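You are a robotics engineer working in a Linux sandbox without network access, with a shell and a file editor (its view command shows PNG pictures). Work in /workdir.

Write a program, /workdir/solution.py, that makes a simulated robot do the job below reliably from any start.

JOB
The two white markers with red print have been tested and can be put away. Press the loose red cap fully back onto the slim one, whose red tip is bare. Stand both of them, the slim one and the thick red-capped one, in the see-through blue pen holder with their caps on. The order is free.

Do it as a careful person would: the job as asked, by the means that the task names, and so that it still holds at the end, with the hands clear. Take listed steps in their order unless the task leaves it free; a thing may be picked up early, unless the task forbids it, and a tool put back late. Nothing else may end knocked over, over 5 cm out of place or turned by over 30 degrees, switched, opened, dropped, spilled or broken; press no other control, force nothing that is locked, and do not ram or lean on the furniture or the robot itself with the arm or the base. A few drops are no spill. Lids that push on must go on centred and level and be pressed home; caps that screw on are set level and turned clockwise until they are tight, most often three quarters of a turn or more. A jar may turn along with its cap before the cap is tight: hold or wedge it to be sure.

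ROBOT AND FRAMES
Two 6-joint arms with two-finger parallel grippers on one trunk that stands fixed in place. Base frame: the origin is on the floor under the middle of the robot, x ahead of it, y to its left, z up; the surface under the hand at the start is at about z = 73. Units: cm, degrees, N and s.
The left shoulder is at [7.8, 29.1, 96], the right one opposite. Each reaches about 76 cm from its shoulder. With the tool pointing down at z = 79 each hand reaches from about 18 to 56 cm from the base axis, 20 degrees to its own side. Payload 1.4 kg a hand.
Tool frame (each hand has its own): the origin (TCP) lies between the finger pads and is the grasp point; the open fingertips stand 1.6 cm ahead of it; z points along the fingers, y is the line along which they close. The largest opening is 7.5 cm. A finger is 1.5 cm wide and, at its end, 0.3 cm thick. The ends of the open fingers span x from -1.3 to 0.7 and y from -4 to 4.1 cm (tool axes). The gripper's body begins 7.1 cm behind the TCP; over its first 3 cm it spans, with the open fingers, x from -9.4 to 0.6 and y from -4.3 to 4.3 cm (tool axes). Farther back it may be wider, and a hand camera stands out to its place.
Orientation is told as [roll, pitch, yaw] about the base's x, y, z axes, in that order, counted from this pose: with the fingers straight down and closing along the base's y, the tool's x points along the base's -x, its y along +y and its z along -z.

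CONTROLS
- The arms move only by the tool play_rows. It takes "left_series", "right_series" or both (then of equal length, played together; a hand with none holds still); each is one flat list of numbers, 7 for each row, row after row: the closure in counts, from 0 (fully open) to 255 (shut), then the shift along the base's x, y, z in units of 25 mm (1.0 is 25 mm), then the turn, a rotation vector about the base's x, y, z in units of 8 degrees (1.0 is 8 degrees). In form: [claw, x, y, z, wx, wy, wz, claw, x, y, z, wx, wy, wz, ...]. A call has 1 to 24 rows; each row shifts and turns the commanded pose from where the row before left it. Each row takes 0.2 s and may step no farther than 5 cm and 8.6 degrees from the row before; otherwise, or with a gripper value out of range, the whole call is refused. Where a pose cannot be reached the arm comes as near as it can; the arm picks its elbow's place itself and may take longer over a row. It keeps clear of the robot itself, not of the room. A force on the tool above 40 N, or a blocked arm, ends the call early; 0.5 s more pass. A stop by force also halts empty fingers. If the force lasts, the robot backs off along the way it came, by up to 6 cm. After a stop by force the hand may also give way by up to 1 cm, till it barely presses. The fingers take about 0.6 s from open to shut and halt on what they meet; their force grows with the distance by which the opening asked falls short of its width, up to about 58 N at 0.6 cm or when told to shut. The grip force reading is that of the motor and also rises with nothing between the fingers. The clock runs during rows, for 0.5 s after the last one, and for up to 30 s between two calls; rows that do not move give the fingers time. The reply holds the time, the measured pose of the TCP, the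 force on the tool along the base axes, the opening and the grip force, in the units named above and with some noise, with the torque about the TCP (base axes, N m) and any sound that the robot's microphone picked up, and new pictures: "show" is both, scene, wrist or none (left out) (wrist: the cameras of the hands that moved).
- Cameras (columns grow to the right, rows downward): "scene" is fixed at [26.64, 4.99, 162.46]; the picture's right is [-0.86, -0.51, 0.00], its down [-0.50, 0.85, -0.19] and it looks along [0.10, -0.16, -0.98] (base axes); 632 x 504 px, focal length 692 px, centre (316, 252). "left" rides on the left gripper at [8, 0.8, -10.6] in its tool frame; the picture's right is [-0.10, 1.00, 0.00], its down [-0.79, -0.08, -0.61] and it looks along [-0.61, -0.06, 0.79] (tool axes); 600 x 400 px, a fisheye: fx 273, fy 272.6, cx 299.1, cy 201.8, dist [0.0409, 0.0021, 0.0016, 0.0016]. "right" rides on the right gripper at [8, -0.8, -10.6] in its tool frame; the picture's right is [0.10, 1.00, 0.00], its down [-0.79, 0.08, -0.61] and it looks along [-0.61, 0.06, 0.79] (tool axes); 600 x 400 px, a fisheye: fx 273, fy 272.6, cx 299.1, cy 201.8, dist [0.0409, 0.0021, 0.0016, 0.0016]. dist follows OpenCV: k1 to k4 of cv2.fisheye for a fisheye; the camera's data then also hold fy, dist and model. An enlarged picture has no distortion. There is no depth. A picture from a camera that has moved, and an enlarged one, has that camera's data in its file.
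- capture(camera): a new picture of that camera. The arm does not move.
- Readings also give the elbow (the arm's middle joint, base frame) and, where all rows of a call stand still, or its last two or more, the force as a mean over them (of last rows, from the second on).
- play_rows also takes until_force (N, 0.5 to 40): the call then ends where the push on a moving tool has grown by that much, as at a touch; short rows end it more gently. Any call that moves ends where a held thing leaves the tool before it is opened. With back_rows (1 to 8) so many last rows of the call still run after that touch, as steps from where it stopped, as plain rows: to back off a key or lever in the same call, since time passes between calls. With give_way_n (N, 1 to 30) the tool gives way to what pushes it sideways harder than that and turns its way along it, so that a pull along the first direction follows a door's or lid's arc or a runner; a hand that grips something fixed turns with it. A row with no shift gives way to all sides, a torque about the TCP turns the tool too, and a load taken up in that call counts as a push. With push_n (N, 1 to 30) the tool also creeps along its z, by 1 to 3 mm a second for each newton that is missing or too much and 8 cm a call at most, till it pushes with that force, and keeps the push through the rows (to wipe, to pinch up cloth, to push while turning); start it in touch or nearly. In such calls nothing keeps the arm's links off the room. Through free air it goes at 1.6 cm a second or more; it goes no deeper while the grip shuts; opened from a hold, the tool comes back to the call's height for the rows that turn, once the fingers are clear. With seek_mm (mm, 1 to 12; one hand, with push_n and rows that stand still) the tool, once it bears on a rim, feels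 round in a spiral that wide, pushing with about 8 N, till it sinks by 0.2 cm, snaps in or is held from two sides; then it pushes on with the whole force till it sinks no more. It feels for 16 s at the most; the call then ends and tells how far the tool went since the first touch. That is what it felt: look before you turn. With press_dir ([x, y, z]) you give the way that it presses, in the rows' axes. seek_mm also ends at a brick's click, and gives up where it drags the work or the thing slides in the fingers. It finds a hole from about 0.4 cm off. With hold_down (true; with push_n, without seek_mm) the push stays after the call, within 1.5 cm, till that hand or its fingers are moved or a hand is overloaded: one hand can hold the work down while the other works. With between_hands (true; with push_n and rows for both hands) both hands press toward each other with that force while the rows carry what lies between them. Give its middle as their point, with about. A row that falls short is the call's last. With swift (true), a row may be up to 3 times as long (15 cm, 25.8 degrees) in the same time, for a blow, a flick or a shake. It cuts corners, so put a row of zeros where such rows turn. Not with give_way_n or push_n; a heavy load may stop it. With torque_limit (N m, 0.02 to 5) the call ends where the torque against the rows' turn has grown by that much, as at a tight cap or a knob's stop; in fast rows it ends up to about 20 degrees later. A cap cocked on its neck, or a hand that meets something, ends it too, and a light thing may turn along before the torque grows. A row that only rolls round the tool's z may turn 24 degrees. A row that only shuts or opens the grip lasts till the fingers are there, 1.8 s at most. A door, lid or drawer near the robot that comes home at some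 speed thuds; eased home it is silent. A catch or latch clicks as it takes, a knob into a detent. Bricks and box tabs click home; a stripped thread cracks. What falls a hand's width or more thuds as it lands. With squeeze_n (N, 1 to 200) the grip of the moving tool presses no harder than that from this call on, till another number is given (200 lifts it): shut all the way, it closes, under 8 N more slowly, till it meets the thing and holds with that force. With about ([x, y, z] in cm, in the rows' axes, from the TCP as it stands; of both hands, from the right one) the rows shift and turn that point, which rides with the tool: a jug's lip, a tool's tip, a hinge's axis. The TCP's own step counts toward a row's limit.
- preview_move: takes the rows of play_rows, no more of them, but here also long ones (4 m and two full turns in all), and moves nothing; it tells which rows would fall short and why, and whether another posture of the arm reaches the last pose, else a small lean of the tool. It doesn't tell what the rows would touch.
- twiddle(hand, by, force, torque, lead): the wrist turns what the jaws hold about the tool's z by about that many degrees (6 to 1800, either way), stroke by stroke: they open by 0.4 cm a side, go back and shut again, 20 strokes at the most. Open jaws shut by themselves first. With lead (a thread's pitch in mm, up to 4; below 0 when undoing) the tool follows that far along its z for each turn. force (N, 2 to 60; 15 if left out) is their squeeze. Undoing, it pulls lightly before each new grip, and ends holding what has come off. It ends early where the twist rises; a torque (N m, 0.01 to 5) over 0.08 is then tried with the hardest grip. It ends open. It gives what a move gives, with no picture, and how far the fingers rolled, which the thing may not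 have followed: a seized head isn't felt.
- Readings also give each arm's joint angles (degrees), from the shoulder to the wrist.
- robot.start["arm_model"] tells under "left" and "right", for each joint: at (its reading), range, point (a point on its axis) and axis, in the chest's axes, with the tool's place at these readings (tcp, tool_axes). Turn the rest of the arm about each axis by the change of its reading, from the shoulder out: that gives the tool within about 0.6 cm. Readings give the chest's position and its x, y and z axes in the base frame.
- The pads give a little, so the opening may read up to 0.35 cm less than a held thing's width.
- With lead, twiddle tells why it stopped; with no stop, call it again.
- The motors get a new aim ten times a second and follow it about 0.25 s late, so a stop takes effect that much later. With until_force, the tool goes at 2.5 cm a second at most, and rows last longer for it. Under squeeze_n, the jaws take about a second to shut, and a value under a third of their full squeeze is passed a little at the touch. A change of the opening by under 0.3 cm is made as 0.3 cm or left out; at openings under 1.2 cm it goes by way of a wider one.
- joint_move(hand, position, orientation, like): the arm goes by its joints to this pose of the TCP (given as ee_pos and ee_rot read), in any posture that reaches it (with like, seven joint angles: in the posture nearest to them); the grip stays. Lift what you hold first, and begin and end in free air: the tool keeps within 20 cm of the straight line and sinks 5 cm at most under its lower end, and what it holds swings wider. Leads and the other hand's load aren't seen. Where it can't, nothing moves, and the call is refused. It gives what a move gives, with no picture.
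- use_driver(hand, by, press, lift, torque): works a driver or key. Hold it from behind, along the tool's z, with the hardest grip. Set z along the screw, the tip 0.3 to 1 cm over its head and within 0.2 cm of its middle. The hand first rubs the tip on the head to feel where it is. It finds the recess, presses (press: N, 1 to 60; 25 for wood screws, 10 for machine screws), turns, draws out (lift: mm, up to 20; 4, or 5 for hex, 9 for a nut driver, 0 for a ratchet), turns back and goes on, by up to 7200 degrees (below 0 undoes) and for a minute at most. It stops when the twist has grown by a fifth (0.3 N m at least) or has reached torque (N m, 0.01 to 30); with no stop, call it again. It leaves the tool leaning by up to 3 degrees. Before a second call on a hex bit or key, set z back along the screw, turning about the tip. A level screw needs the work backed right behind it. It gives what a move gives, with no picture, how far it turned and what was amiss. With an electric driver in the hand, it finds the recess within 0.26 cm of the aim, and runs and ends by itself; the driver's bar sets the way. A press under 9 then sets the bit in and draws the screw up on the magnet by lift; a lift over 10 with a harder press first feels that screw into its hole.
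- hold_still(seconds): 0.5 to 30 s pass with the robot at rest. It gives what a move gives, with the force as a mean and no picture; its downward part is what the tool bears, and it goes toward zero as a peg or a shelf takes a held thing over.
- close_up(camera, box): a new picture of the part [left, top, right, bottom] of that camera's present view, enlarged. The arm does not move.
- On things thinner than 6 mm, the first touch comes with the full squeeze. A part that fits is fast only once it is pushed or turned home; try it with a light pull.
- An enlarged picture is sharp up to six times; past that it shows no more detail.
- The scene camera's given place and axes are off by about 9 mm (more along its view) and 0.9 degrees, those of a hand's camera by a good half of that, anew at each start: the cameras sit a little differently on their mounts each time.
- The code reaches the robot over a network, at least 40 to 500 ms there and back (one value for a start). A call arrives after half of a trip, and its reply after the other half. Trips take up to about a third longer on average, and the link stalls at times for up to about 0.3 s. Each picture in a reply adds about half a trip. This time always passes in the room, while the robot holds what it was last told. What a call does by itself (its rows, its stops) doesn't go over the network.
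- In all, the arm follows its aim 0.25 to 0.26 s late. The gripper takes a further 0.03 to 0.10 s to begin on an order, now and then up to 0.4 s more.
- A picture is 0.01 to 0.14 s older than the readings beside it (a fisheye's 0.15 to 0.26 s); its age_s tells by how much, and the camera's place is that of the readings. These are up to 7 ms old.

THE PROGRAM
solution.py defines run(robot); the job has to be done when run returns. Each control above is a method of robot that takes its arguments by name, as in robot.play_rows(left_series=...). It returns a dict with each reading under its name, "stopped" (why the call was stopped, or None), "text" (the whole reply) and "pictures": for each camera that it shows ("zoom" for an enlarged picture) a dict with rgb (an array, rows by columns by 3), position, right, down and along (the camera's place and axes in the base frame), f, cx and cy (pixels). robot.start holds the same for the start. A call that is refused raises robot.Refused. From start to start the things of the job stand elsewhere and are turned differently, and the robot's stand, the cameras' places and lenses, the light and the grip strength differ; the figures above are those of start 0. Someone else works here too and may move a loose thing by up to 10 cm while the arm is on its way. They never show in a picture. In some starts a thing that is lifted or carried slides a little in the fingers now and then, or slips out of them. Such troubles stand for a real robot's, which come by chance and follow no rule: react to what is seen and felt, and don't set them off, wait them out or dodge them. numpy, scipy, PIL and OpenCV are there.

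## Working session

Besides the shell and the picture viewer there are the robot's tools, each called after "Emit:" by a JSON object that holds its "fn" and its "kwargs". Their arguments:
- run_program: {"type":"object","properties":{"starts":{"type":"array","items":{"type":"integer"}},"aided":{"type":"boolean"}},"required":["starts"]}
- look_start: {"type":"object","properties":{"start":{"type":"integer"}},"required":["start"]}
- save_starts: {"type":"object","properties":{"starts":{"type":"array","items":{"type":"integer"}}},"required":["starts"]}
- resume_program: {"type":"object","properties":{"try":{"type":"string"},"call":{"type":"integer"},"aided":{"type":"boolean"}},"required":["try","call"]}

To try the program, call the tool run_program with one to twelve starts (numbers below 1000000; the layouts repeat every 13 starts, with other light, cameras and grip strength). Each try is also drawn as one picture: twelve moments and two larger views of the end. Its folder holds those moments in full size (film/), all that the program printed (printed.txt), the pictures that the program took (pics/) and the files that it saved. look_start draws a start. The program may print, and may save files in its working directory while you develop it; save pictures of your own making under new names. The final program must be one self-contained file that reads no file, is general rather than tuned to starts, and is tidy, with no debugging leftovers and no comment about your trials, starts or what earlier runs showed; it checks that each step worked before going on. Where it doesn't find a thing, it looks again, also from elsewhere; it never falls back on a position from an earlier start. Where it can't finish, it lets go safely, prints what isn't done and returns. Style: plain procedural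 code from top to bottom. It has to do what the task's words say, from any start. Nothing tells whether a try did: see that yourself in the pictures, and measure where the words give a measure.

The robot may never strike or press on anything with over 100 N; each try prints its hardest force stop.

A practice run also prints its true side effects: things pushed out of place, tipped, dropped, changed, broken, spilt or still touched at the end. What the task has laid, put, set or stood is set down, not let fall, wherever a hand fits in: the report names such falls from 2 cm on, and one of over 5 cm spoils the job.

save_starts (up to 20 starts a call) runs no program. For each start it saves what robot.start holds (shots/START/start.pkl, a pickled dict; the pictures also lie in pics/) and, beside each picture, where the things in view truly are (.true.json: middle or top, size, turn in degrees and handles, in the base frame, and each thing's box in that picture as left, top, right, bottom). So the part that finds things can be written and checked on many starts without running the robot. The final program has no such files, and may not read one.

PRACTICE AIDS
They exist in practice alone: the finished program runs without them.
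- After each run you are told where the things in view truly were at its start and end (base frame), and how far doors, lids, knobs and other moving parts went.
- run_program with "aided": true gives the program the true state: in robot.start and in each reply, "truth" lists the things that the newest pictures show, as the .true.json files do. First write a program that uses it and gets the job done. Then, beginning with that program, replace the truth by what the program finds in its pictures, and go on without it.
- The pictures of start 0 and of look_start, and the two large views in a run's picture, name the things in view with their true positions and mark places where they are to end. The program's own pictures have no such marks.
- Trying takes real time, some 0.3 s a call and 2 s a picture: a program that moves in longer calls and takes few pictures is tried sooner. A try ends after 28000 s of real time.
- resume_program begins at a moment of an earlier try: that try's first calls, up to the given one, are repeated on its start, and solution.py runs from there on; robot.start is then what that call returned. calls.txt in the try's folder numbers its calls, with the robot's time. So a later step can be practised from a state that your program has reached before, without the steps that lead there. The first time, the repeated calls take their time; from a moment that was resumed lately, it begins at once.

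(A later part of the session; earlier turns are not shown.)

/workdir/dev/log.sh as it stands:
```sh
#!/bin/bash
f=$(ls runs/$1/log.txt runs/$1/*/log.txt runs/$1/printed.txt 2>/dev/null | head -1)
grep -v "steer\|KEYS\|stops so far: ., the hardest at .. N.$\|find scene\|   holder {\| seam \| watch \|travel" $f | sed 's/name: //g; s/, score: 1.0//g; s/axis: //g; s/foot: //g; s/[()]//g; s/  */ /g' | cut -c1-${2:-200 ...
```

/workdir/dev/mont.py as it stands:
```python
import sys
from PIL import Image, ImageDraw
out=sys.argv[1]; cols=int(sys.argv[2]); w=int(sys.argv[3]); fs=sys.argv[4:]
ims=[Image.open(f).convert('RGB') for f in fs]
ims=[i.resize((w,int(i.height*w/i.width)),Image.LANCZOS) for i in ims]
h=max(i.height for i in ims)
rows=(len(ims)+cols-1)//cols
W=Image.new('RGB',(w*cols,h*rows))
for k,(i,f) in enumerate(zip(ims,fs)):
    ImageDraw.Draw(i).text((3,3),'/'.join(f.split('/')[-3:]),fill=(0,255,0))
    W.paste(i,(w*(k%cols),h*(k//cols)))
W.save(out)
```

```bash
cd /workdir; cat src/f_job.py
```

```text
# ---------------------------------------------------------------- taking and putting down

def reach_for(hand, held, side):
    """Bring the open fingers round a thing on the desk, guided by the hand's camera. Returns the tool's pose there, or None."""
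    thing, spheres = state["things"][held["name"]], hand_spheres(OPENING)
    p, R = raised(placing_pose(held, thing["foot"], thing["axis"], side), 7)
    away = unit(across(p - state["holder"]["top"], UP))  # till its camera has seen the thing, the hand may be centimetres off
    aside = min((0, 1.5, 3), key=lambda d: risk(hand, (p + d * away, R), 0, spheres) + d / 15)
    set_opening(hand, OPENING)
    if not travel(hand, (p + aside * away, R)):
        return None
    looks = [(3, 1.3, [0.9, 0.5, 0.25, 0.12]), (1.5, 0.4, [0.4, 0.2, 0.1, 0.06]), (0, 0.3, [0.25, 0.12, 0.06])]
    for height, spread, bands in looks if stands(thing) else looks[:2]:
        view = look_closely(hand, ends(thing), 2.5 + 2 * spread)
        shift, swing = ([0.6, spread, spread], [3, 3]) if stands(thing) else ([spread, spread, 0.6], [2 + 2 * spread, 2])
        thing = fit_thing(view, thing, shift, swing, bands)
        debug("   pick", show(thing), "at", hand_pose(hand)[0], "aside", aside)
        pose = placing_pose(held, thing["foot"], thing["axis"], side)
        if thing["score"] < SEEN or not steer(hand, raised(pose, height), 1.5):
            return None
        if height < 3 and not settle(hand, raised(pose, height), 0.25, 3):
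            return None
    if stands(thing):
        debug("   off", np.linalg.norm(pose[0] - hand_pose(hand)[0]))
        return pose if np.linalg.norm(pose[0] - hand_pose(hand)[0]) < 0.6 else None
    height = lower(hand, pose, 1.3)
    debug("   touch", height)
    return pose if height is not None and height < 1.45 else None


def pick(hand, held, side):
    """Take a thing off the desk with that grip."""
    name, pose = held["name"], reach_for(hand, held, side)
    if pose:
        if name == "cap":
            grip(hand, 0, 20)
        grip(hand, 0)
    debug("   gap", finger_gap(hand))
    if abs(finger_gap(hand) - 2 * RADIUS[name] + 0.1) > 0.35:
        grip(hand, OPENING)
        rise(hand, 5)
        return False
    del state["things"][name]
    state["held"][hand] = held
    rise(hand, 4.5)
    if state["held"][hand] and not check_grip(hand, 0.25):
        set_down(hand, pose)
    return state["held"][hand] is not None


def set_down(hand, pose):
    """From just above the pose, lower the held thing till the desk bears it, let go and rise."""
    steer(hand, raised(pose, 1.8))
    height = lower(hand, pose, 1.5)
    debug("   set down", height)
    relax(hand)
    state["held"][hand] = None
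    grip(hand, OPENING)
    rise(hand, 5)


def put_down(hand, grips):
    """Put the held thing on a free part of the desk, if possible where one of the grips can take it."""
    place = best_place(hand, grips)
    debug("put down", place and place[0])
    if place and travel(hand, raised(place[1], 4)):
        set_down(hand, place[1])
    return not state["held"][hand]


def take(name, grips):
    """Take the thing with one of the grips. Where these are cramped, first move it to a better place."""
    thing = state["things"][name]
    grasp, easy = best_grasp(thing, grips), best_grasp(thing, moving_grips(thing))
    debug("take", name, grasp, "easy", easy and easy[0])
    if easy and (not grasp or grasp[0] > easy[0] + (3 if name == "cap" else 1)):
        debug("stage", name, easy)
        if not (pick(*easy[1:]) and put_down(easy[1], grips) and find_again([name])):
            return False
        grasp = best_grasp(state["things"][name], grips)
        debug("take", name, grasp)
    return bool(grasp) and pick(*grasp[1:])


def holding(name):
    """The hand that holds the thing, if any."""
    return next((hand for hand in HANDS if state["held"][hand] and state["held"][hand]["name"] == name), None)


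def find_again(wanted, others=()):
    """Survey the desk for all that should lie on it, then for others. True if the holder and the wanted things are known."""
    names = [name for name in ("thick", "slim") if name not in state["stored"] and (name == "thick" or state["capped"])]
    names += [] if state["capped"] else ["bare", "cap"]
    survey([name for name in (*names, *others) if not holding(name)], [name for name in wanted if not holding(name)])
    debug("SURVEY", state["holder"] and state["holder"]["top"], [show(t) for t in state["things"].values()])
    debug_truth("red ink", "slim permanent marker cap", "pen holder")
    return state["holder"] is not None and all(name in state["things"] or holding(name) for name in wanted)


# ---------------------------------------------------------------- the cap onto the slim marker

def take_marker_and_cap():
    """The cap into the left hand and the bare marker into the right."""
    if not find_again(["bare", "cap"]):
        return False
    state["snapped"] = False
    if not holding("cap") and not take("cap", capping_grips() if stands(state["things"]["cap"]) else righting_grips()):
        return False
    if holding("cap") == "right" or state["held"]["left"]["axis"][2] > -0.8:
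        put_down(holding("cap"), capping_grips())
        return False
    park("left")
    return holding("cap") and (holding("bare") or take("bare", standing_grips()))


def stand_marker(spot, side):
    """Stand the bare marker on its butt, still in the right hand, so that the desk takes the push."""
    if not (travel("right", raised(placing_pose(state["held"]["right"], spot, UP, side), 4.5)) and check_grip("right")):
        return False
    pose = placing_pose(state["held"]["right"], spot, UP, side)
    height = lower("right", pose, 2) if steer("right", raised(pose, 3)) else None
    debug("stand", height)
    return height is not None and height > -1.8


def bring_cap(side):
    """Bring the cap roughly over the nib, by the left hand's camera. Returns the marker as that camera has it."""
    marker = in_hand("right")
    pose = placing_pose(state["held"]["left"], along(marker, NIB + 3), UP, side)
    beyond = unit(across(-pose[1][:, 0], UP))  # from here the cap does not hide the nib from the camera
    if not (travel("left", (pose[0] + 1.2 * beyond, pose[1])) and check_grip("left")):
        return None
    view = look_closely("left", [along(marker, 8), along(marker, NIB)], 5)
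    normal = np.cross(UP, along(marker, NIB) - view["position"])
    marker = fit_thing(view, marker, [0.9, 1.6, 1.6], [4, 2], [0.25, 0.15, 0.08, 0.05], normal, (CLEAR, NIB))
    debug("   nib for left", show(marker), "for right", show(in_hand("right")))
    if marker["score"] < SEEN:
        return None
    pose = placing_pose(state["held"]["left"], along(marker, NIB + 2.2), UP, side)
    return marker if settle("left", pose, 0.3, 2) else None


def sight_of_cap(camera, marker, cap, mouth, spread):
    """The marker as that hand's camera sees it, and the sight of the cap's mouth from the marker's axis at `mouth`.

    What the camera's own hand holds is well known; the other thing is searched within spread. None if one is not seen."""
    view = look_closely(camera, [along(marker, CLEAR), along(cap, 2.5)], 1 + 2 * spread)
    normal = np.cross(UP, along(marker, mouth) - view["position"])
    own, foreign = ([0.2, 0.15, 0.1], [1.5, 1]), ([spread] * 3, [4, 2])
    bands = [0.25, 0.15, 0.08, 0.04]
    marker_spread = ([0.05, spread / 2, 0.05], [0.2, 0.2]) if mouth < NIB else own if camera == "right" else foreign
    if camera == "left" or mouth > NIB - 1:  # lower down, the cap and the fingers hide the marker from the right camera
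        marker = fit_thing(view, marker, *marker_spread, bands, normal, (CLEAR, min(NIB, mouth - 0.6)))
    cap = fit_thing(view, cap, *(own if camera == "left" else foreign), bands, normal, (0, CLIP))
    debug("   sight", camera, show(marker), show(cap))
    if marker["score"] < AS_EXPECTED or cap["score"] < PARTLY_HIDDEN:
        return None
    point = along(marker, mouth)
    return marker, ((point if camera == "left" else cap["foot"]) - view["position"], cap["foot"] - point, cap["axis"] - marker["axis"])


def thread_cap(marker_for_left):
    """Lead the cap's mouth over the nib, down the cone and onto the neck, sighting it with both cameras at each halt.

    Returns the marker's axis as the left hand has to follow it; None if the cap does not get onto the neck."""
    halts, tolerances = (NIB + 1, NIB - 0.5, NECK + 0.3, NECK - 0.6), (0.25, 0.15, 0.09)
    skew = np.zeros(3)  # how far the cap drifts aside for each centimetre that it rises
    mouth, halt, risen = NIB + 2.2, 0, 0.0
    cap = dict(in_hand("left"), foot=along(in_hand("right"), mouth))
    for i in range(20):
        right = sight_of_cap("right", in_hand("right"), cap, mouth, 0.3 if i else 0.7)
        left = sight_of_cap("left", marker_for_left, in_hand("left"), mouth, 0.3)
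        if not (right and left):
            return None
        marker, marker_for_left, axis = right[0], left[0], right[0]["axis"]
        state["held"]["right"] = to_tool(marker, hand_pose("right"))
        offset, lean = offset_by_sights([right[1], left[1]], 0.1)
        skew += across(along(marker, mouth) + offset - cap["foot"], axis) * risen / (risen ** 2 + 1.5)
        cap = make_thing("cap", along(marker, mouth) + offset, axis)
        mouth, miss, way = mouth + offset @ axis, across(offset, axis), unit(axis - skew)
        debug("thread", "halt", halt, "mouth", mouth, "miss", miss, np.linalg.norm(miss), "lean", angle(axis + lean, axis), "way", way)
        debug_truth("red ink slim permanent marker", "slim permanent marker cap")
        if mouth < NECK - 0.3:
            return way
        (p, R), pivot = hand_pose("left"), in_hand("left")["foot"]
        if halt < 2:  # lower down, too little of the marker shows to tell how the cap leans from it
            in_line = aligning(axis + lean, axis) @ R
        stuck = halt and mouth > halts[halt] + 0.3 or halt == 3
        centred = not stuck and np.linalg.norm(miss) < tolerances[halt] and np.linalg.norm(turn_vector(in_line @ R.T)) < 3
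        onward = centred and mouth < halts[halt] + 0.4
        halt += 1 if onward else -1 if stuck else 0
        pose = pivot + in_line @ R.T @ (p - pivot) - miss + (halts[halt] - mouth) * way, in_line
        if not (lower("left", pose, 0, way) is not None if onward else settle("left", pose, 0.06, 3)):
            return None
        moved = in_hand("left")["foot"] - pivot
        risen = moved @ axis
        cap["foot"], mouth = cap["foot"] + moved + skew * risen, mouth + risen
    return None


def cap_on_marker():
    """The cap as the right hand's camera shows it on the marker in that hand; None if it is not there."""
    marker = in_hand("right")
    guess = make_thing("cap", along(marker, SHOULDER + 0.3), marker["axis"])
    view = look_closely("right", [along(marker, 8), along(guess, CAP_LENGTH)], 1)
    normal = np.cross(UP, guess["foot"] - view["position"])
    cap = fit_thing(view, guess, [0.5, 0.1, 0.1], [2, 1], [0.4, 0.2, 0.1, 0.05], normal)
    debug("   seat", show(cap), (cap["foot"] - marker["foot"]) @ marker["axis"])
    return cap if cap["score"] > AS_EXPECTED else None


def press_cap(way):
    """Push the cap along the marker's axis, harder step by step till it is heard to snap, and ease off again."""
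    p, R = hand_pose("left")
    if lower("left", (p - 0.7 * way, R), 0, way) is None:
        return
    start, mouth, drift = hand_pose("left"), in_hand("left")["foot"], np.zeros(3)
    for force in (7, 14, 21, 28):
        offset = start[0] - hand_pose("left")[0]
        drift += 0.5 * across(offset, way)
        pushed = push("left", (start[0] + drift - way * (offset @ way), start[1]), mouth, -force * way)
        debug("   press", force, hand_pose("left")[0] - start[0], "F", state["reply"]["left_ft_force"], "R", hand_pose("right")[0])
        if not pushed or state["snapped"] and force > 20:
            break
    push("left", (start[0] - way * ((start[0] - hand_pose("left")[0]) @ way) / 2, start[1]), mouth, 0 * way)


def join_cap_and_marker():
    """With both in hand: stand the marker, press the cap on, and let go of the cap if it has snapped home."""
    plan = best_capping()
    debug("capping", plan)
    if not plan:
        put_down("right", standing_grips())
        return
    _, spot, marker_side, cap_side = plan
    if not stand_marker(spot, marker_side):
        return
    debug_save("align", plan=plan)
    marker = bring_cap(cap_side)
    way = marker and thread_cap(marker)
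    if way is not None:
        press_cap(way)
    if state["snapped"]:
        state["held"]["left"] = None
        grip("left", OPENING)
    rise("left", 5.5, 1.0)
    debug_truth("red ink slim permanent marker", "slim permanent marker cap")
    loose = not state["snapped"] and not holding("cap") and holding("bare") and cap_on_marker()
    if loose:  # the cap has slid out of the fingers onto the neck
        state["things"]["cap"] = loose
        pick("left", capping_grips()[0][2], cap_side)


def cap_marker():
    """One attempt to press the cap onto the slim marker and lay that down."""
    if take_marker_and_cap():
        join_cap_and_marker()
    park("left")
    state["capped"] = state["snapped"] and (not holding("bare") or cap_on_marker() is not None)
    if state["capped"] and holding("bare"):
        state["held"]["right"]["name"] = "slim"
        put_down("right", storing_grips("slim"))
    return state["capped"]


# ---------------------------------------------------------------- a marker into the holder

def sight_of_holder(hand, offset):
    """The other hand's sight of the carried marker's butt from a compartment's mouth; None if it does not see both."""
    marker, known = in_hand(hand), state["holder"]
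    view = look_closely(other_hand(hand), [known["top"], along(marker, 9)], 7)
    holder = fit_holder(view, known["top"], 7, 3, known["spin"])
    seen = fit_upright_marker(view, dict(marker, foot=marker["foot"] + 0.5 * (holder["top"] - known["top"])))
    debug("   watch", holder, show(seen), "own", show(marker))
    debug_truth("red ink", "pen holder")
    if holder["score"] < FOUND or seen["score"] < SEEN or np.linalg.norm(seen["foot"] - holder["top"]) > 12.5:
        return None
    upright = aligning(holder["axis"], UP)
    offset = turn(UP, holder["spin"] - known["spin"]) @ offset
    return upright @ (seen["foot"] - view["position"]), upright @ (seen["foot"] - holder["top"]) - offset, upright @ seen["axis"] - UP


def enter_holder(hand, offset, side, lookouts):
    """Bring the marker's butt through a compartment's mouth. Returns the tool's pose for the butt at the rim, or None."""
    for _ in range(3):
        sights = [travel(other_hand(hand), pose) and sight_of_holder(hand, offset) for pose in lookouts]
        if not all(sights) or not state["held"][hand]:
            return None
        lookouts = lookouts[::-1]
        miss, lean = offset_by_sights(sights, 0.4)
        butt = in_hand(hand)["foot"]
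        if np.linalg.norm((butt - miss - state["holder"]["top"] - offset)[:2]) > 4:
            return None
        for part in (1, 0.5, 0):  # the lean is taken out as far as the arm reaches
            held = to_tool(make_thing(state["held"][hand]["name"], butt, UP + part * lean), hand_pose(hand))
            pose = placing_pose(held, butt - miss, UP, side)
            if min(joint_margin(hand, raised(pose, height)) for height in (miss[2], HOLDER_FLOOR - RIM)) > 0:
                break
        debug("   part", part)
        if not (steer(hand, raised(pose, max(miss[2], 1.5))) and settle(hand, raised(pose, 1.5), 0.25, 2)):
            return None
        sight = state["held"][hand] and sight_of_holder(hand, offset)
        if not sight:
            return None
        expected = to_base(held, hand_pose(hand))["foot"] - to_base(held, pose)["foot"]
        surprise = across(sight[1] - expected, unit(sight[0]))
        debug("enter", "miss", miss, "surprise", surprise)
        if np.linalg.norm(surprise) < 0.9:
            pose = pose[0] - surprise, pose[1]
            height = lower(hand, pose, 1.8, UP, 0.5)
            debug("   rim", height)
            debug_truth("red ink", "pen holder")
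            if height is None or height < -1.5:
                return height and pose
            rise(hand, 2)
    return None


def stand_in_holder(hand, bottom):
    """Lower the marker to the holder's floor, let go and draw back. False if it does not get down."""
    for height in (6.5, 4, 1.5):
        if not steer(hand, raised(bottom, height)) or hand_pose(hand)[0][2] > bottom[0][2] + height + 0.8:
            break
    height = lower(hand, bottom, 1.5)
    debug("   floor", height)
    debug_truth("red ink", "pen holder")
    if state["held"][hand] and hand_pose(hand)[0][2] > bottom[0][2] + 1.8:
        return False
    relax(hand)
    state["held"][hand] = None
    grip(hand, OPENING - 0.8)
    p, R = hand_pose(hand)
    steer(hand, (p - 5 * R[:, 2] + UP, R))
    return True


def seen_in_holder(camera, name):
    """Does the camera show the marker's cap standing out of its compartment?"""
    top = state["holder"]["top"]
    guess = make_thing(name, top + state["stored"][name] - (RIM - HOLDER_FLOOR) * UP, UP)
    view = look_closely(camera, [top, top + 4 * UP], 7)
    normal = np.cross(UP, top - view["position"])
    fit = fit_thing(view, guess, [1.2, 1.8, 1.0], [8, 5], [0.9, 0.5, 0.25, 0.12], normal, (10.3, LENGTH[name]))
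    debug("   in holder", camera, show(fit))
    return fit["score"] > SEEN


def store_marker(name):
    """One attempt to stand a capped marker in the holder."""
    if not find_again([name]):
        return False
    if not holding(name) and not take(name, storing_grips(name)):
        return False
    hand = holding(name)
    watcher = other_hand(hand)
    plan = best_insertion(hand, state["held"][hand])
    debug("insertion", hand, plan)
    if plan:
        _, offset, side = plan
        over = placing_pose(state["held"][hand], state["holder"]["top"] + offset + (7.5 if state["stored"] else 5) * UP, UP, side)
        plan = best_lookouts(watcher, over)
        debug("lookouts", plan and [plan[0], plan[1][0], plan[2][0]])
    if not plan:
        put_down(hand, storing_grips(name))
        return False
    if not (travel(hand, over) and check_grip(hand)):
        return False
    debug_save("insert", plan=plan)
    set_opening(watcher, 7.5)
    at_rim = enter_holder(hand, offset, side, plan[1:])
    released = at_rim and stand_in_holder(hand, raised(at_rim, HOLDER_FLOOR - RIM))
    if released:
        state["stored"][name] = offset
    elif state["held"][hand]:
        rise(hand, max(0.0, over[0][2] - hand_pose(hand)[0][2]))
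    confirmed = released and seen_in_holder(watcher, name)
    park(watcher)
    return confirmed or (released and name not in look_for_strays([name]))


def look_for_strays(names):
    """Which of these markers lie on the desk after all? They no longer count as stored."""
    find_again([], names)
    strays = [name for name in names if name in state["things"]]
    for name in strays:
        del state["stored"][name]
    return strays
```

```bash
cd /workdir; dev/log.sh 029_start605 220 | sed -n 1,200p | cut -c1-220 | head -150
```

```text
[0|0] mount [ 0.08 -0.25 0.18] 0.47
[0|0] mount [-0.44 -0.1 0.38] 0.45
[4|7] clip [-0.99 -0.16 0. ]
[4|7] SURVEY [56.05 -2.38 83.9 ] [thick mid [44.87 9.21 73.85] axis [-0.03 -1. 0. ] score 0.96, bare mid [44.88 -7.3 73.65] axis [-0.02 -1. 0. ] score 0.96, cap mid [34.71 1.49 75.15] axis [0. 0. 1.] score 0.94]
[4|7] take thick 1.61, left, {thick, [11.78, 0. , 2.7 ], [-0.99, 0. , -0.14]}, [ 0.99, -0.03, 0.12] easy 0.14
[4|7] stage thick 0.14, left, {thick, [ 4.38, 0. , -0.25], [-0.97, 0. , 0.26]}, [ 1. , -0.03, 0. ]
[10|9] pick thick mid [45.23 8.33 74.01] axis [-0.08 -1. 0.04] score 0.85 at [45.04 11.94 82.12] aside 0
[12|11] pick thick mid [44.93 8.49 73.83] axis [-0.08 -1. 0.05] score 0.73 at [45.39 10.76 77.8 ] aside 0
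[18|17] touch 0.35
[19|18] gap 1.53
[21|20] grip left {thick, [ 4.38, 0. , -0.25], [-0.97, 0. , 0.26]} -> {thick, [ 4.9 , 0.05, -0.37], [-0.96, -0.01, 0.27], score: 0.63} gap 1.53
[21|20] put down 0.3
[35|29] set down -0.06
[42|38] clip [-0.99 -0.1 0. ]
[42|38] SURVEY [56.04 -2.38 83.9 ] [thick mid [33.77 18.13 73.85] axis [0.46 0.89 0. ] score 0.95, bare mid [44.88 -7.31 73.65] axis [-0.02 -1. 0. ] score 0.96, cap mid [34.78 1.44 75.15] axis [0. 0. 1.] score 0.94]
[42|38] take thick 0.10, left, {thick, [10.85, 0. , 5.96], [-0.91, 0. , -0.41]}, [-0.89, 0.46, 0. ]
[47|40] pick thick mid [33.43 18.67 73.54] axis [0.5 0.87 0.01] score 0.98 at [36.18 22.9 82.02] aside 0
[49|42] pick thick mid [33.12 18.9 73.5 ] axis [0.49 0.87 0. ] score 0.95 at [36.57 23.24 77.74] aside 0
[56|49] touch 0.16
[57|50] gap 1.77
[60|51] STOP stopped in row 5 left hand: the held thing left the tool; the commanded pose is now the measured one
[60|51] TEXT [stopped in row 5 left hand: the held thing left the tool; the commanded pose is now the measured one]
[60|51] DROPPED left
[60|51] FAILED store_marker thick,
[62|57] clip [-1. 0.05 0. ]
[62|57] SURVEY [56.05 -2.38 83.9 ] [thick mid [38.55 16.14 73.85] axis [0.49 0.87 0. ] score 0.98, bare mid [44.88 -7.3 73.65] axis [-0.02 -1. 0. ] score 0.96, cap mid [34.86 1.4 75.15] axis [0. 0. 1.] score 0.94]
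[62|57] take thick 0.53, left, {thick, [11.43, 0. , 4.36], [-0.96, 0. , -0.28]}, [-0.87, 0.49, 0. ] easy 0.05
[68|59] pick thick mid [38.15 16.45 73.63] axis [0.53 0.85 0. ] score 0.93 at [41.2 20.92 82.26] aside 0
[70|61] pick thick mid [37.85 16.58 73.56] axis [0.53 0.85 0. ] score 0.93 at [40.85 20.64 77.79] aside 0
[77|68] touch 0.19
[78|69] gap 1.62
[79|71] grip left {thick, [11.43, 0. , 4.36], [-0.96, 0. , -0.28]} -> {thick, [11.45, -0.03, 4.45], [-0.96, 0. , -0.29], score: 0.73} gap 1.71
[79|71] insertion left 1.91, [ 2.33, -0.78, 0. ], [0.77, 0.64, 0. ]
[79|71] lookouts [3.85, [ 51.33, -15.03, 96.47], [ 36.82, -5.66, 104.39]]
[81|72] STOP stopped in row 1 left hand: the held thing left the tool; the commanded pose is now the measured one
[81|72] TEXT [stopped in row 1 left hand: the held thing left the tool; the commanded pose is now the measured one]
[81|72] DROPPED left
[81|72] FAILED store_marker thick,
[83|78] clip [-1. 0.05 0. ]
[83|78] SURVEY [56.05 -2.37 83.9 ] [thick mid [38.72 16.63 73.85] axis [0.5 0.87 0. ] score 0.98, bare mid [44.88 -7.31 73.65] axis [-0.02 -1. 0. ] score 0.96, cap mid [34.86 1.4 75.15] axis [0. 0. 1.] score 0.94]
[83|78] take thick 0.61, left, {thick, [10.85, 0. , 5.96], [-0.91, 0. , -0.41]}, [-0.87, 0.5 , 0. ] easy 0.06
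[88|80] pick thick mid [38.42 17.15 73.56] axis [0.53 0.85 0.01] score 0.98 at [41.23 21.37 82.18] aside 0
[90|82] pick thick mid [38.07 17.36 73.5 ] axis [0.53 0.85 0. ] score 0.94 at [41.48 21.67 77.77] aside 0
[100|92] touch 0.23
[102|93] gap 1.65
[103|95] grip left {thick, [10.85, 0. , 5.96], [-0.91, 0. , -0.41]} -> {thick, [11.16, 0.17, 6.11], [-0.91, -0.01, -0.4 ], score: 0.85} gap 1.65
[103|95] insertion left 1.47, [-0.67, -2.37, 0. ], [0.77, 0.64, 0. ]
[103|95] lookouts [4.47, [ 50.9 , -16.23, 100.69], [40.06, -8.08, 98.47]]
[110|98] grip left {thick, [11.16, 0.17, 6.11], [-0.91, -0.01, -0.4 ], score: 0.85} -> {thick, [11.13, 0.07, 6.04], [-0.92, -0.01, -0.4 ], score: 0.62} gap 1.65
[118|102] offset [-1.07 -0.18 3.44] resid [ 0. 0.06 0.01 -0.05] tilts [ 5.31 -2.07] lean [ 5.24 3.02 -0. ]
[118|102] part 1
[121|105] enter miss [-1.07 -0.18 3.44] surprise [0.19 0.09 0.39]
[130|113] rim -1.79
[138|121] floor 0.61
[142|125] in holder right thick mid [55.12 -3.15 81.03] axis [-0.01 -0.01 1. ] score 0.96
[149|131] clip [-0.99 -0.1 0. ]
[149|131] SURVEY [56.05 -2.38 83.9 ] [bare mid [44.88 -7.31 73.65] axis [-0.02 -1. 0. ] score 0.96, cap mid [34.77 1.44 75.15] axis [0. 0. 1.] score 0.94]
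[149|131] take cap 0.61, left, {cap, [0.75, 0. , 3.6 ], [-0.37, 0. , -0.93]}, [ 0.64, -0.77, 0. ] easy 0.23
[155|133] pick cap mid [34.52 -0.55 75.11] axis [-0.02 0.09 1. ] score 0.96 at [35.2 2.19 83.79] aside 0
[157|135] pick cap mid [34.34 -0.21 74.87] axis [-0.03 0.1 0.99] score 0.90 at [34.98 0.2 79.21] aside 0
[159|137] pick cap mid [34.46 -0.13 75.07] axis [-0.05 0.08 1. ] score 0.92 at [34.72 0.38 77.92] aside 0
[160|138] off 0.19
[164|140] gap 1.26
[166|142] grip left {cap, [0.75, 0. , 3.6 ], [-0.37, 0. , -0.93]} -> {cap, [0.62, 0.02, 3.29], [-0.37, -0.01, -0.93], score: 0.94} gap 1.26
[171|143] take bare 0.91, right, {bare, [-7.35, 0. , 3.57], [ 0.94, 0. , -0.34]}, [-0.99, 0.02, -0.12] easy 0.62
[175|145] pick bare mid [44.88 -5.75 74.33] axis [ 0.04 -1. -0.02] score 0.96 at [45.09 -9.32 82.11] aside 0
[176|147] pick bare mid [45.03 -5.76 74.34] axis [ 0.04 -1. -0.03] score 0.85 at [44.47 -7.5 77.82] aside 0
[184|155] touch 0.0
[186|156] gap 1.17
[187|158] grip right {bare, [-7.35, 0. , 3.57], [ 0.94, 0. , -0.34]} -> {bare, [-7.43, 0.08, 3.56], [ 0.94, -0. , -0.34], score: 0.61} gap 1.14
[187|158] capping 1.37, [31., 8., 73.], [0.87, 0.5 , 0. ], [ 0.82, -0.57, 0. ]
[195|161] grip right {bare, [-7.43, 0.08, 3.56], [ 0.94, -0. , -0.34], score: 0.61} -> {bare, [-7.58, 0.1 , 3.65], [ 0.94, -0. , -0.34], score: 0.55} gap 1.14
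[204|171] stand 0.82
[209|173] grip left {cap, [0.62, 0.02, 3.29], [-0.37, -0.01, -0.93], score: 0.94} -> {cap, [ 0.63, -0.01, 3.32], [-0.37, -0.01, -0.93], score: 0.94} gap 1.26
[209|174] nib for left bare mid [32.05 6.09 80.11] axis [-0.08 0.05 1. ] score 0.87 for right bare mid [31.03 8.04 80.18] axis [-0.01 -0.02 1. ] score 0.55
[211|176] sight right bare mid [31. 8.07 80.2 ] axis [-0.01 -0.02 1. ] score 0.77 cap mid [31.13 7.53 92.01] axis [-0.06 -0.06 1. ] score 0.88
[211|177] sight left bare mid [32.11 6.08 80.02] axis [-0.09 0.07 0.99] score 0.84 cap mid [31.23 6.37 90.77] axis [ 0. -0. 1.] score 0.94
[211|177] offset [0.24 0.13 0.81] resid [ 0.02 -0.05 0.01 0.06] tilts [-3.2 -6.74] lean [ 0.54 -9.84 -0. ]
[211|177] thread halt 0 mouth 15.71 miss [0.25 0.15 0.01] 0.29 lean 9.72 way [-0.01 -0.02 1. ]
[216|181] sight right bare mid [30.99 8.11 80.21] axis [-0.01 -0.03 1. ] score 0.77 cap mid [30.75 7.68 89.56] axis [ 0.02 -0.01 1. ] score 0.83
[216|182] sight left bare mid [31.95 6.09 79.97] axis [-0.09 0.07 0.99] score 0.88 cap mid [30.77 6.47 88.7 ] axis [-0. 0.17 0.99] score 0.94
[216|182] offset [-0.27 -0.09 -0.27] resid [ 0.01 -0.02 0.01 0.02] tilts [ 2.2 -0.86] lean [ 1.85 1.2 -0. ]
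[216|182] thread halt 0 mouth 13.39 miss [-0.27 -0.1 -0.01] 0.29 lean 2.2 way [-0.02 0.01 1. ]
[220|186] sight right bare mid [30.98 8.14 80.2 ] axis [-0.01 -0.03 1. ] score 0.78 cap mid [31. 7.71 89.91] axis [-0.01 -0.03 1. ] score 0.85
[220|187] sight left bare mid [31.89 5.99 79.89] axis [-0.08 0.08 0.99] score 0.87 cap mid [31.08 6.35 89.12] axis [-0.04 0.15 0.99] score 0.94
[220|187] offset [ 0.14 -0.19 0.01] resid [ 0. -0.01 0. 0.02] tilts [-0.1 0.66] lean [-0.37 0.61 0. ]
[220|187] thread halt 0 mouth 13.88 miss [ 0.14 -0.18 -0. ] 0.23 lean 0.71 way [-0.02 0. 1. ]
[225|192] sight right bare mid [30.99 8.15 80.2 ] axis [-0.01 -0.03 1. ] score 0.61 cap mid [30.79 7.85 88.38] axis [-0.02 -0.03 1. ] score 0.72
[225|193] sight left bare mid [31.76 6.08 79.87] axis [-0.08 0.08 0.99] score 0.88 cap mid [30.89 6.47 87.57] axis [-0.04 0.14 0.99] score 0.94
[225|193] offset [-0.09 -0.05 -0.05] resid [ 0.01 -0.02 0.01 0.02] tilts [-0.4 0.05] lean [-0.29 -0.33 -0. ]
[225|193] thread halt 1 mouth 12.31 miss [-0.09 -0.05 -0. ] 0.1 lean 0.44 way [-0.02 0.01 1. ]
[230|198] sight right bare mid [31. 8.15 80.2 ] axis [-0.01 -0.03 1. ] score 0.61 cap mid [30.73 8.49 86.14] axis [ 0.01 -0.06 1. ] score 0.57
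[230|199] sight left bare mid [31.65 6.16 79.86] axis [-0.08 0.08 0.99] score 0.90 cap mid [30.93 6.42 86.1 ] axis [-0.03 0.15 0.99] score 0.93
[230|199] offset [0.01 0.02 0.04] resid [-0. 0.01 -0. -0.01] tilts [0.2 0.06] lean [0.11 0.25 0. ]
[230|199] thread halt 2 mouth 10.81 miss [0.01 0.02 0. ] 0.02 lean 0.27 way [0.02 0.05 1. ]
[233|202] sight right bare mid [31. 8.15 80.2 ] axis [-0.01 -0.03 1. ] score 0.61 cap mid [30.72 8.5 85.21] axis [-0.01 -0.04 1. ] score 0.42
[233|203] sight left bare mid [31.58 6.21 79.85] axis [-0.08 0.08 0.99] score 0.90 cap mid [30.88 6.34 85.21] axis [-0.03 0.15 0.99] score 0.94
[233|203] offset [-0.01 0. -0.01] resid [-0.01 0.02 -0.01 -0.02] tilts [0.01 0.03] lean [-0.01 0.05 0. ]
[233|203] thread halt 3 mouth 9.94 miss [-0.01 0. -0. ] 0.01 lean 0.05 way [0.03 0.06 1. ]
[239|208] press 7 [-0.08 0.04 -0.08] F [1.8, -0.2, 7.8] R [31.42 7.25 82.18]
[240|209] TEXT [heard: snap]
[240|209] press 14 [-0.17 0.18 -0.29] F [3.3, -1.0, 15.9] R [31.42 7.25 82.17]
[241|210] press 21 [-0.39 0.19 -0.51] F [0.2, 1.2, 20.4] R [31.42 7.25 82.16]
[251|215] seat cap mid [30.95 8. 85.26] axis [-0. -0.02 1. ] score 0.59 9.27
[251|215] put down 0.46
[264|222] set down 0.52
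[272|229] SURVEY [56.05 -2.38 83.9 ] [slim mid [37.04 8.16 73.65] axis [-0.55 -0.84 0. ] score 0.93]
[272|229] take slim 0.20, left, {slim, [11.43, 0. , 4.36], [-0.96, 0. , -0.28]}, [ 0.84, -0.55, 0. ] easy 0.03
[277|231] pick slim mid [36.45 6.74 73.1 ] axis [-0.59 -0.8 0.05] score 0.90 at [34.27 3.45 81.99] aside 0
[279|233] pick slim mid [36.47 6.86 73.26] axis [-0.59 -0.8 0.05] score 0.86 at [33.3 2.41 77.48] aside 0
[286|240] touch -0.02
[288|241] gap 1.41
[289|243] grip left {slim, [11.43, 0. , 4.36], [-0.96, 0. , -0.28]} -> {slim, [11.83, -0.16, 4.46], [-0.96, 0.01, -0.27], score: 0.83} gap 1.41
[289|243] insertion left 1.39, [0.66, 2.37, 0. ], [0.94, 0.34, 0. ]
[289|243] lookouts [3.63, [ 50.15, -12.4 , 98.23], [39.08, -2.28, 98.47]]
[295|245] grip left {slim, [11.83, -0.16, 4.46], [-0.96, 0.01, -0.27], score: 0.83} -> {slim, [12.04, -0.17, 3.97], [-0.99, 0.01, -0.17], score: 0.37} gap 1.41
[301|249] offset [ 2.51 -1.38 6.63] resid [-0. -0.11 -0.01 0.1 ] tilts [-1.21 7.74] lean [-4.4 -6.58 0. ]
[301|249] part 1
[306|253] enter miss [ 2.51 -1.38 6.63] surprise [-0.42 0.46 -0.63]
[311|257] rim -1.72
[321|267] floor -1.38
[325|271] in holder right slim mid [48.66 0.99 82.21] axis [ 0.1 -0. 1. ] score 0.86
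[333|277] SURVEY [52.54 2.4 83.9 ] [slim mid [58.62 -4.52 73.65] axis [-0.12 0.99 0. ] score 0.88]
[333|280] SURVEY [52.54 2.4 83.9 ] [slim mid [58.62 -4.52 73.65] axis [-0.12 0.99 0. ] score 0.88]
[333|280] take slim None easy None
[333|280] FAILED store_marker slim,
[333|283] SURVEY [52.54 2.4 83.9 ] [slim mid [58.62 -4.52 73.65] axis [-0.12 0.99 0. ] score 0.88]
[333|283] take slim None easy None
[333|283] FAILED store_marker slim,
[333|286] SURVEY [52.54 2.4 83.9 ] [slim mid [58.62 -4.52 73.65] axis [-0.12 0.99 0. ] score 0.88]
[333|286] take slim None easy None
[333|286] FAILED store_marker slim,
[333|289] SURVEY [52.54 2.4 83.9 ] [slim mid [58.62 -4.52 73.65] axis [-0.12 0.99 0. ] score 0.88]
[333|289] take slim None easy None
[333|289] FAILED store_marker slim,
[333|292] SURVEY [52.54 2.4 83.9 ] [slim mid [58.62 -4.52 73.65] axis [-0.12 0.99 0. ] score 0.88]
[333|292] take slim None easy None
[333|292] FAILED store_marker slim,
[333|295] SURVEY [52.54 2.4 83.9 ] [slim mid [58.62 -4.52 73.65] axis [-0.12 0.99 0. ] score 0.88]
[333|295] take slim None easy None
[333|295] FAILED store_marker slim,
[333|298] SURVEY [52.54 2.4 83.9 ] [slim mid [58.62 -4.52 73.65] axis [-0.12 0.99 0. ] score 0.88]
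[333|298] FAILED look_for_strays [thick],
```

View /workdir/runs/029_start605/film.png

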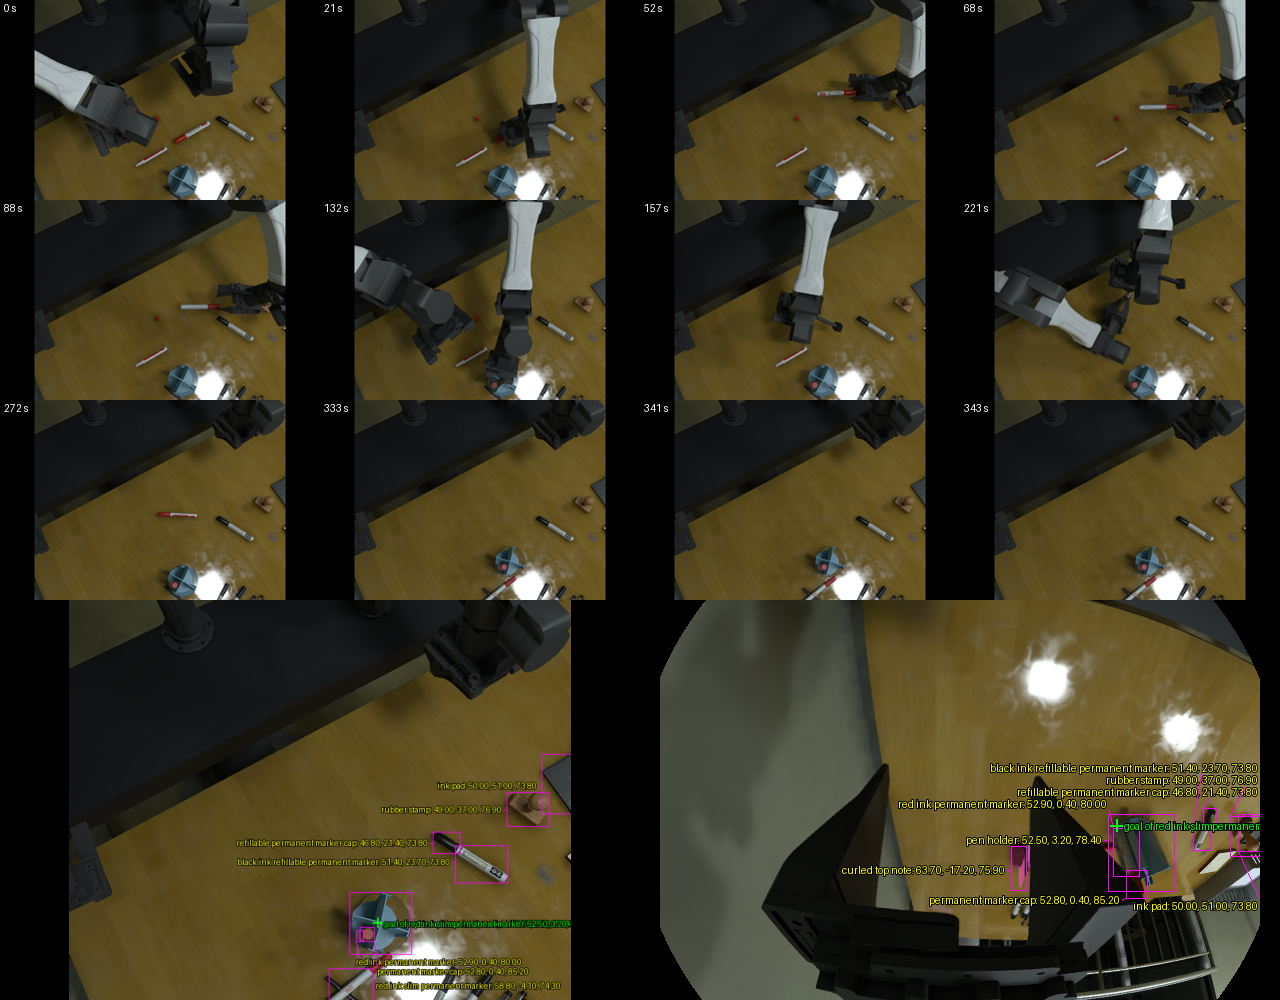

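```bash
cd /workdir; grep -n "" runs/029_start605/log.txt | sed -n '/\[289|243\] insertion/,/\[333|277\]/p' | cut -c1-260; python3 dev/mont.py /tmp/m.png 4 420 runs/029_start605/fit_0{79,80,81,82,83,84,85,86,87,88,89,90}_*.jpg
```

```text
318:[289|243] insertion left ((1.39), ([0.66, 2.37, 0.  ]), ([0.94, 0.34, 0.  ]))
319:[289|243] lookouts [(3.63), ([ 50.15, -12.4 ,  98.23]), ([39.08, -2.28, 98.47])]
320:[289|243] travel left [ 56.38   1.01 104.  ] rows 24 spare 0.3
321:[295|244]    travel lag 0.58
322:[295|245]    grip left {name: slim, foot: ([11.83, -0.16,  4.46]), axis: ([-0.96,  0.01, -0.27]), score: 0.83} -> {name: slim, foot: ([12.04, -0.17,  3.97]), axis: ([-0.99,  0.01, -0.17]), score: 0.37} gap 1.41
323:[295|245] travel right [ 50.15 -12.4   98.23] rows 9 spare 2.15
324:[298|246]    travel lag 0.57
325:[298|247]    seam 0.51 body 0.26
326:[298|247]    watch {top: ([56.07, -0.43, 85.01]), spin: (125.27), score: 0.78, axis: ([-0.03, -0.04,  1.  ])} slim mid [58.3  -0.25 99.04] axis [-0.06 -0.05  1.  ] score 0.51 own slim mid [57.06 -0.26 98.58] axis [ 0.03 -0.1   0.99] score 0.38
327:[298|247] travel right [39.08 -2.28 98.47] rows 9 spare 3.42
328:[301|248]    travel lag 0.39
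329:[301|249]    seam 0.6 body 0.23
330:[301|249]    watch {top: ([55.35, -0.28, 83.95]), spin: (124.55), score: 0.68, axis: ([ 0.03, -0.02,  1.  ])} slim mid [56.66 -0.62 97.6 ] axis [ 0.04 -0.15  0.99] score 0.60 own slim mid [57.05 -0.27 98.55] axis [ 0.03 -0.1   0.99] score 0.38
331:[301|249]    offset [ 2.51 -1.38  6.63] resid [-0.   -0.11 -0.01  0.1 ] tilts [-1.21  7.74] lean [-4.4  -6.58  0.  ]
332:[301|249]    part 1
333:[304|250]       steer l by [-1.54  2.82 -0.16] off [-0.05 -0.07 -0.63] 0.8 lag [-0.32  0.22  0.7 ] w [0.3 2.1 0.4 0.7 0.  0.4] Fz -0.1
334:[305|251]       steer l by [ 0.05  0.07 -4.5 ] off [-0.11  0.08 -0.49] 0.8 lag [-0.08  0.12 -0.68] w [0.2 1.8 0.1 0.9 0.1 0.4] Fz 2.7
335:[306|252]       steer l by [ 0.11 -0.08  0.49] off [-0.05 -0.01 -0.21] 0.2 lag [-0.16 -0.01  1.26] w [0.2 2.  0.4 0.3 0.  0.2] Fz -3.1
336:[306|253]    seam 0.61 body 0.26
337:[306|253]    watch {top: ([55.4 , -0.25, 83.93]), spin: (124.51), score: 0.72, axis: ([ 0.01, -0.01,  1.  ])} slim mid [53.92  1.36 92.74] axis [ 0.14 -0.11  0.98] score 0.61 own slim mid [55.    1.86 93.21] axis [0.11 0.01 0.99] score 0.38
338:[306|253] enter miss [ 2.51 -1.38  6.63] surprise [-0.42  0.46 -0.63]
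339:[308|254]       steer l by [ 0.47 -0.45 -0.5 ] off [-0.18  0.17 -0.61] 0.9 lag [ 0.12 -0.21  0.04] w [0.4 1.7 1.1 0.  0.5 0. ] Fz -0.4
340:[309|255]       steer l by [ 0.18 -0.17 -0.5 ] off [-0.08  0.03 -0.09] 0.4 lag [-0.18 -0.13 -0.58] w [0.4 1.8 0.8 0.  0.2 0.1] Fz 2.3
341:[310|256]       steer l by [ 0.08 -0.03 -0.5 ] off [ 0.    0.01 -0.09] 0.1 lag [-0.24 -0.17 -0.47] w [0.4 1.7 0.7 0.  0.2 0.2] Fz 2.5
342:[311|257]       steer l by [-0.   -0.01 -0.17] off [-0.03 -0.01  0.08] 0.1 lag [-0.22 -0.15 -0.56] w [0.4 1.9 0.6 0.  0.3 0.2] Fz 1.7
343:[311|257]    rim -1.72
344:[312|258]       steer l by [ 0.03  0.01 -2.28] off [-0.01 -0.01  0.15] 0.1 lag [-0.25 -0.13 -0.62] w [0.4 1.9 0.7 0.2 0.3 0.2] Fz 1.9
345:[313|259]       steer l by [ 0.01  0.01 -2.65] off [ 0.26 -0.09  0.49] 1.3 lag [-0.54 -0.03 -1.1 ] w [0.4 2.  1.  0.  0.3 0.2] Fz 2.3
346:[315|260]       steer l by [-0.26  0.09 -2.99] off [-0.16  0.07 -0.23] 0.6 lag [-0.44 -0.08 -0.85] w [0.4 1.9 0.8 0.4 0.  0.2] Fz 1.6
347:[316|261]       steer l by [ 0.16 -0.07 -0.4 ] off [-0.1  -0.03  0.09] 0.3 lag [-0.34 -0.05 -0.94] w [0.3 2.3 0.7 0.8 0.  0.2] Fz 2.4
348:[317|262]       steer l by [ 0.1   0.03 -0.4 ] off [-0.06  0.22 -0.49] 0.8 lag [-0.13  0.02 -0.45] w [0.1 2.  0.7 1.5 0.  0. ] Fz 2.6
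349:[317|263]       steer l by [ 0.06 -0.22 -0.4 ] off [ 0.07 -0.07  0.09] 0.4 lag [-0.3  -0.03 -0.56] w [0.1 1.9 0.9 1.6 0.  0.2] Fz 1.9
350:[318|264]       steer l by [-0.07  0.07 -0.4 ] off [0.12 0.03 0.27] 0.5 lag [-0.38  0.02 -0.83] w [0.  2.2 1.1 1.6 0.  0.4] Fz 2.1
351:[319|265]       steer l by [-0.12 -0.03 -0.4 ] off [ 0.08 -0.02  0.07] 0.5 lag [-0.48  0.02 -0.9 ] w [0.  2.  1.  0.7 0.  0. ] Fz 4.0
352:[320|266]       steer l by [-0.08  0.02 -0.4 ] off [ 0.01 -0.05  0.07] 0.3 lag [-0.16 -0.02 -0.59] w [0.1 2.1 1.  0.8 0.  0.4] Fz 2.1
353:[321|267]       steer l by [-0.01  0.05 -0.4 ] off [0.04 0.04 0.05] 0.2 lag [-0.07 -0.09 -0.43] w [0.  2.  1.  0.5 0.  0.6] Fz 3.2
354:[321|267]    floor -1.38
355:[325|270]       steer l by [-1.58  4.64  1.97] off [-0.15 -0.21  0.13] 0.3 lag [-0.18  0.17  0.55] w [0.3 1.6 0.8 0.  0.3 0.2] Fz -4.7
356:[325|271]    in holder right slim mid [48.66  0.99 82.21] axis [ 0.1 -0.   1. ] score 0.86
357:[325|271] travel right [ 25. -30.  95.] rows 12 spare 2.15
358:[329|272]    travel lag 0.45
359:[329|272] travel left [25. 30. 95.] rows 16 spare 0.3
360:[333|273]    travel lag 0.47
361:[333|275]    holder {top: ([52.54,  2.41, 83.81]), spin: (135.91), score: 0.93, axis: ([0., 0., 1.])}
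362:[333|276]    find scene rough 0.67 thick mid [58.78 -4.5  73.85] axis [-0.13  0.99  0.  ] score 0.56
363:[333|277]    find scene rough 0.72 slim mid [58.62 -4.52 73.65] axis [-0.12  0.99  0.  ] score 0.88
```

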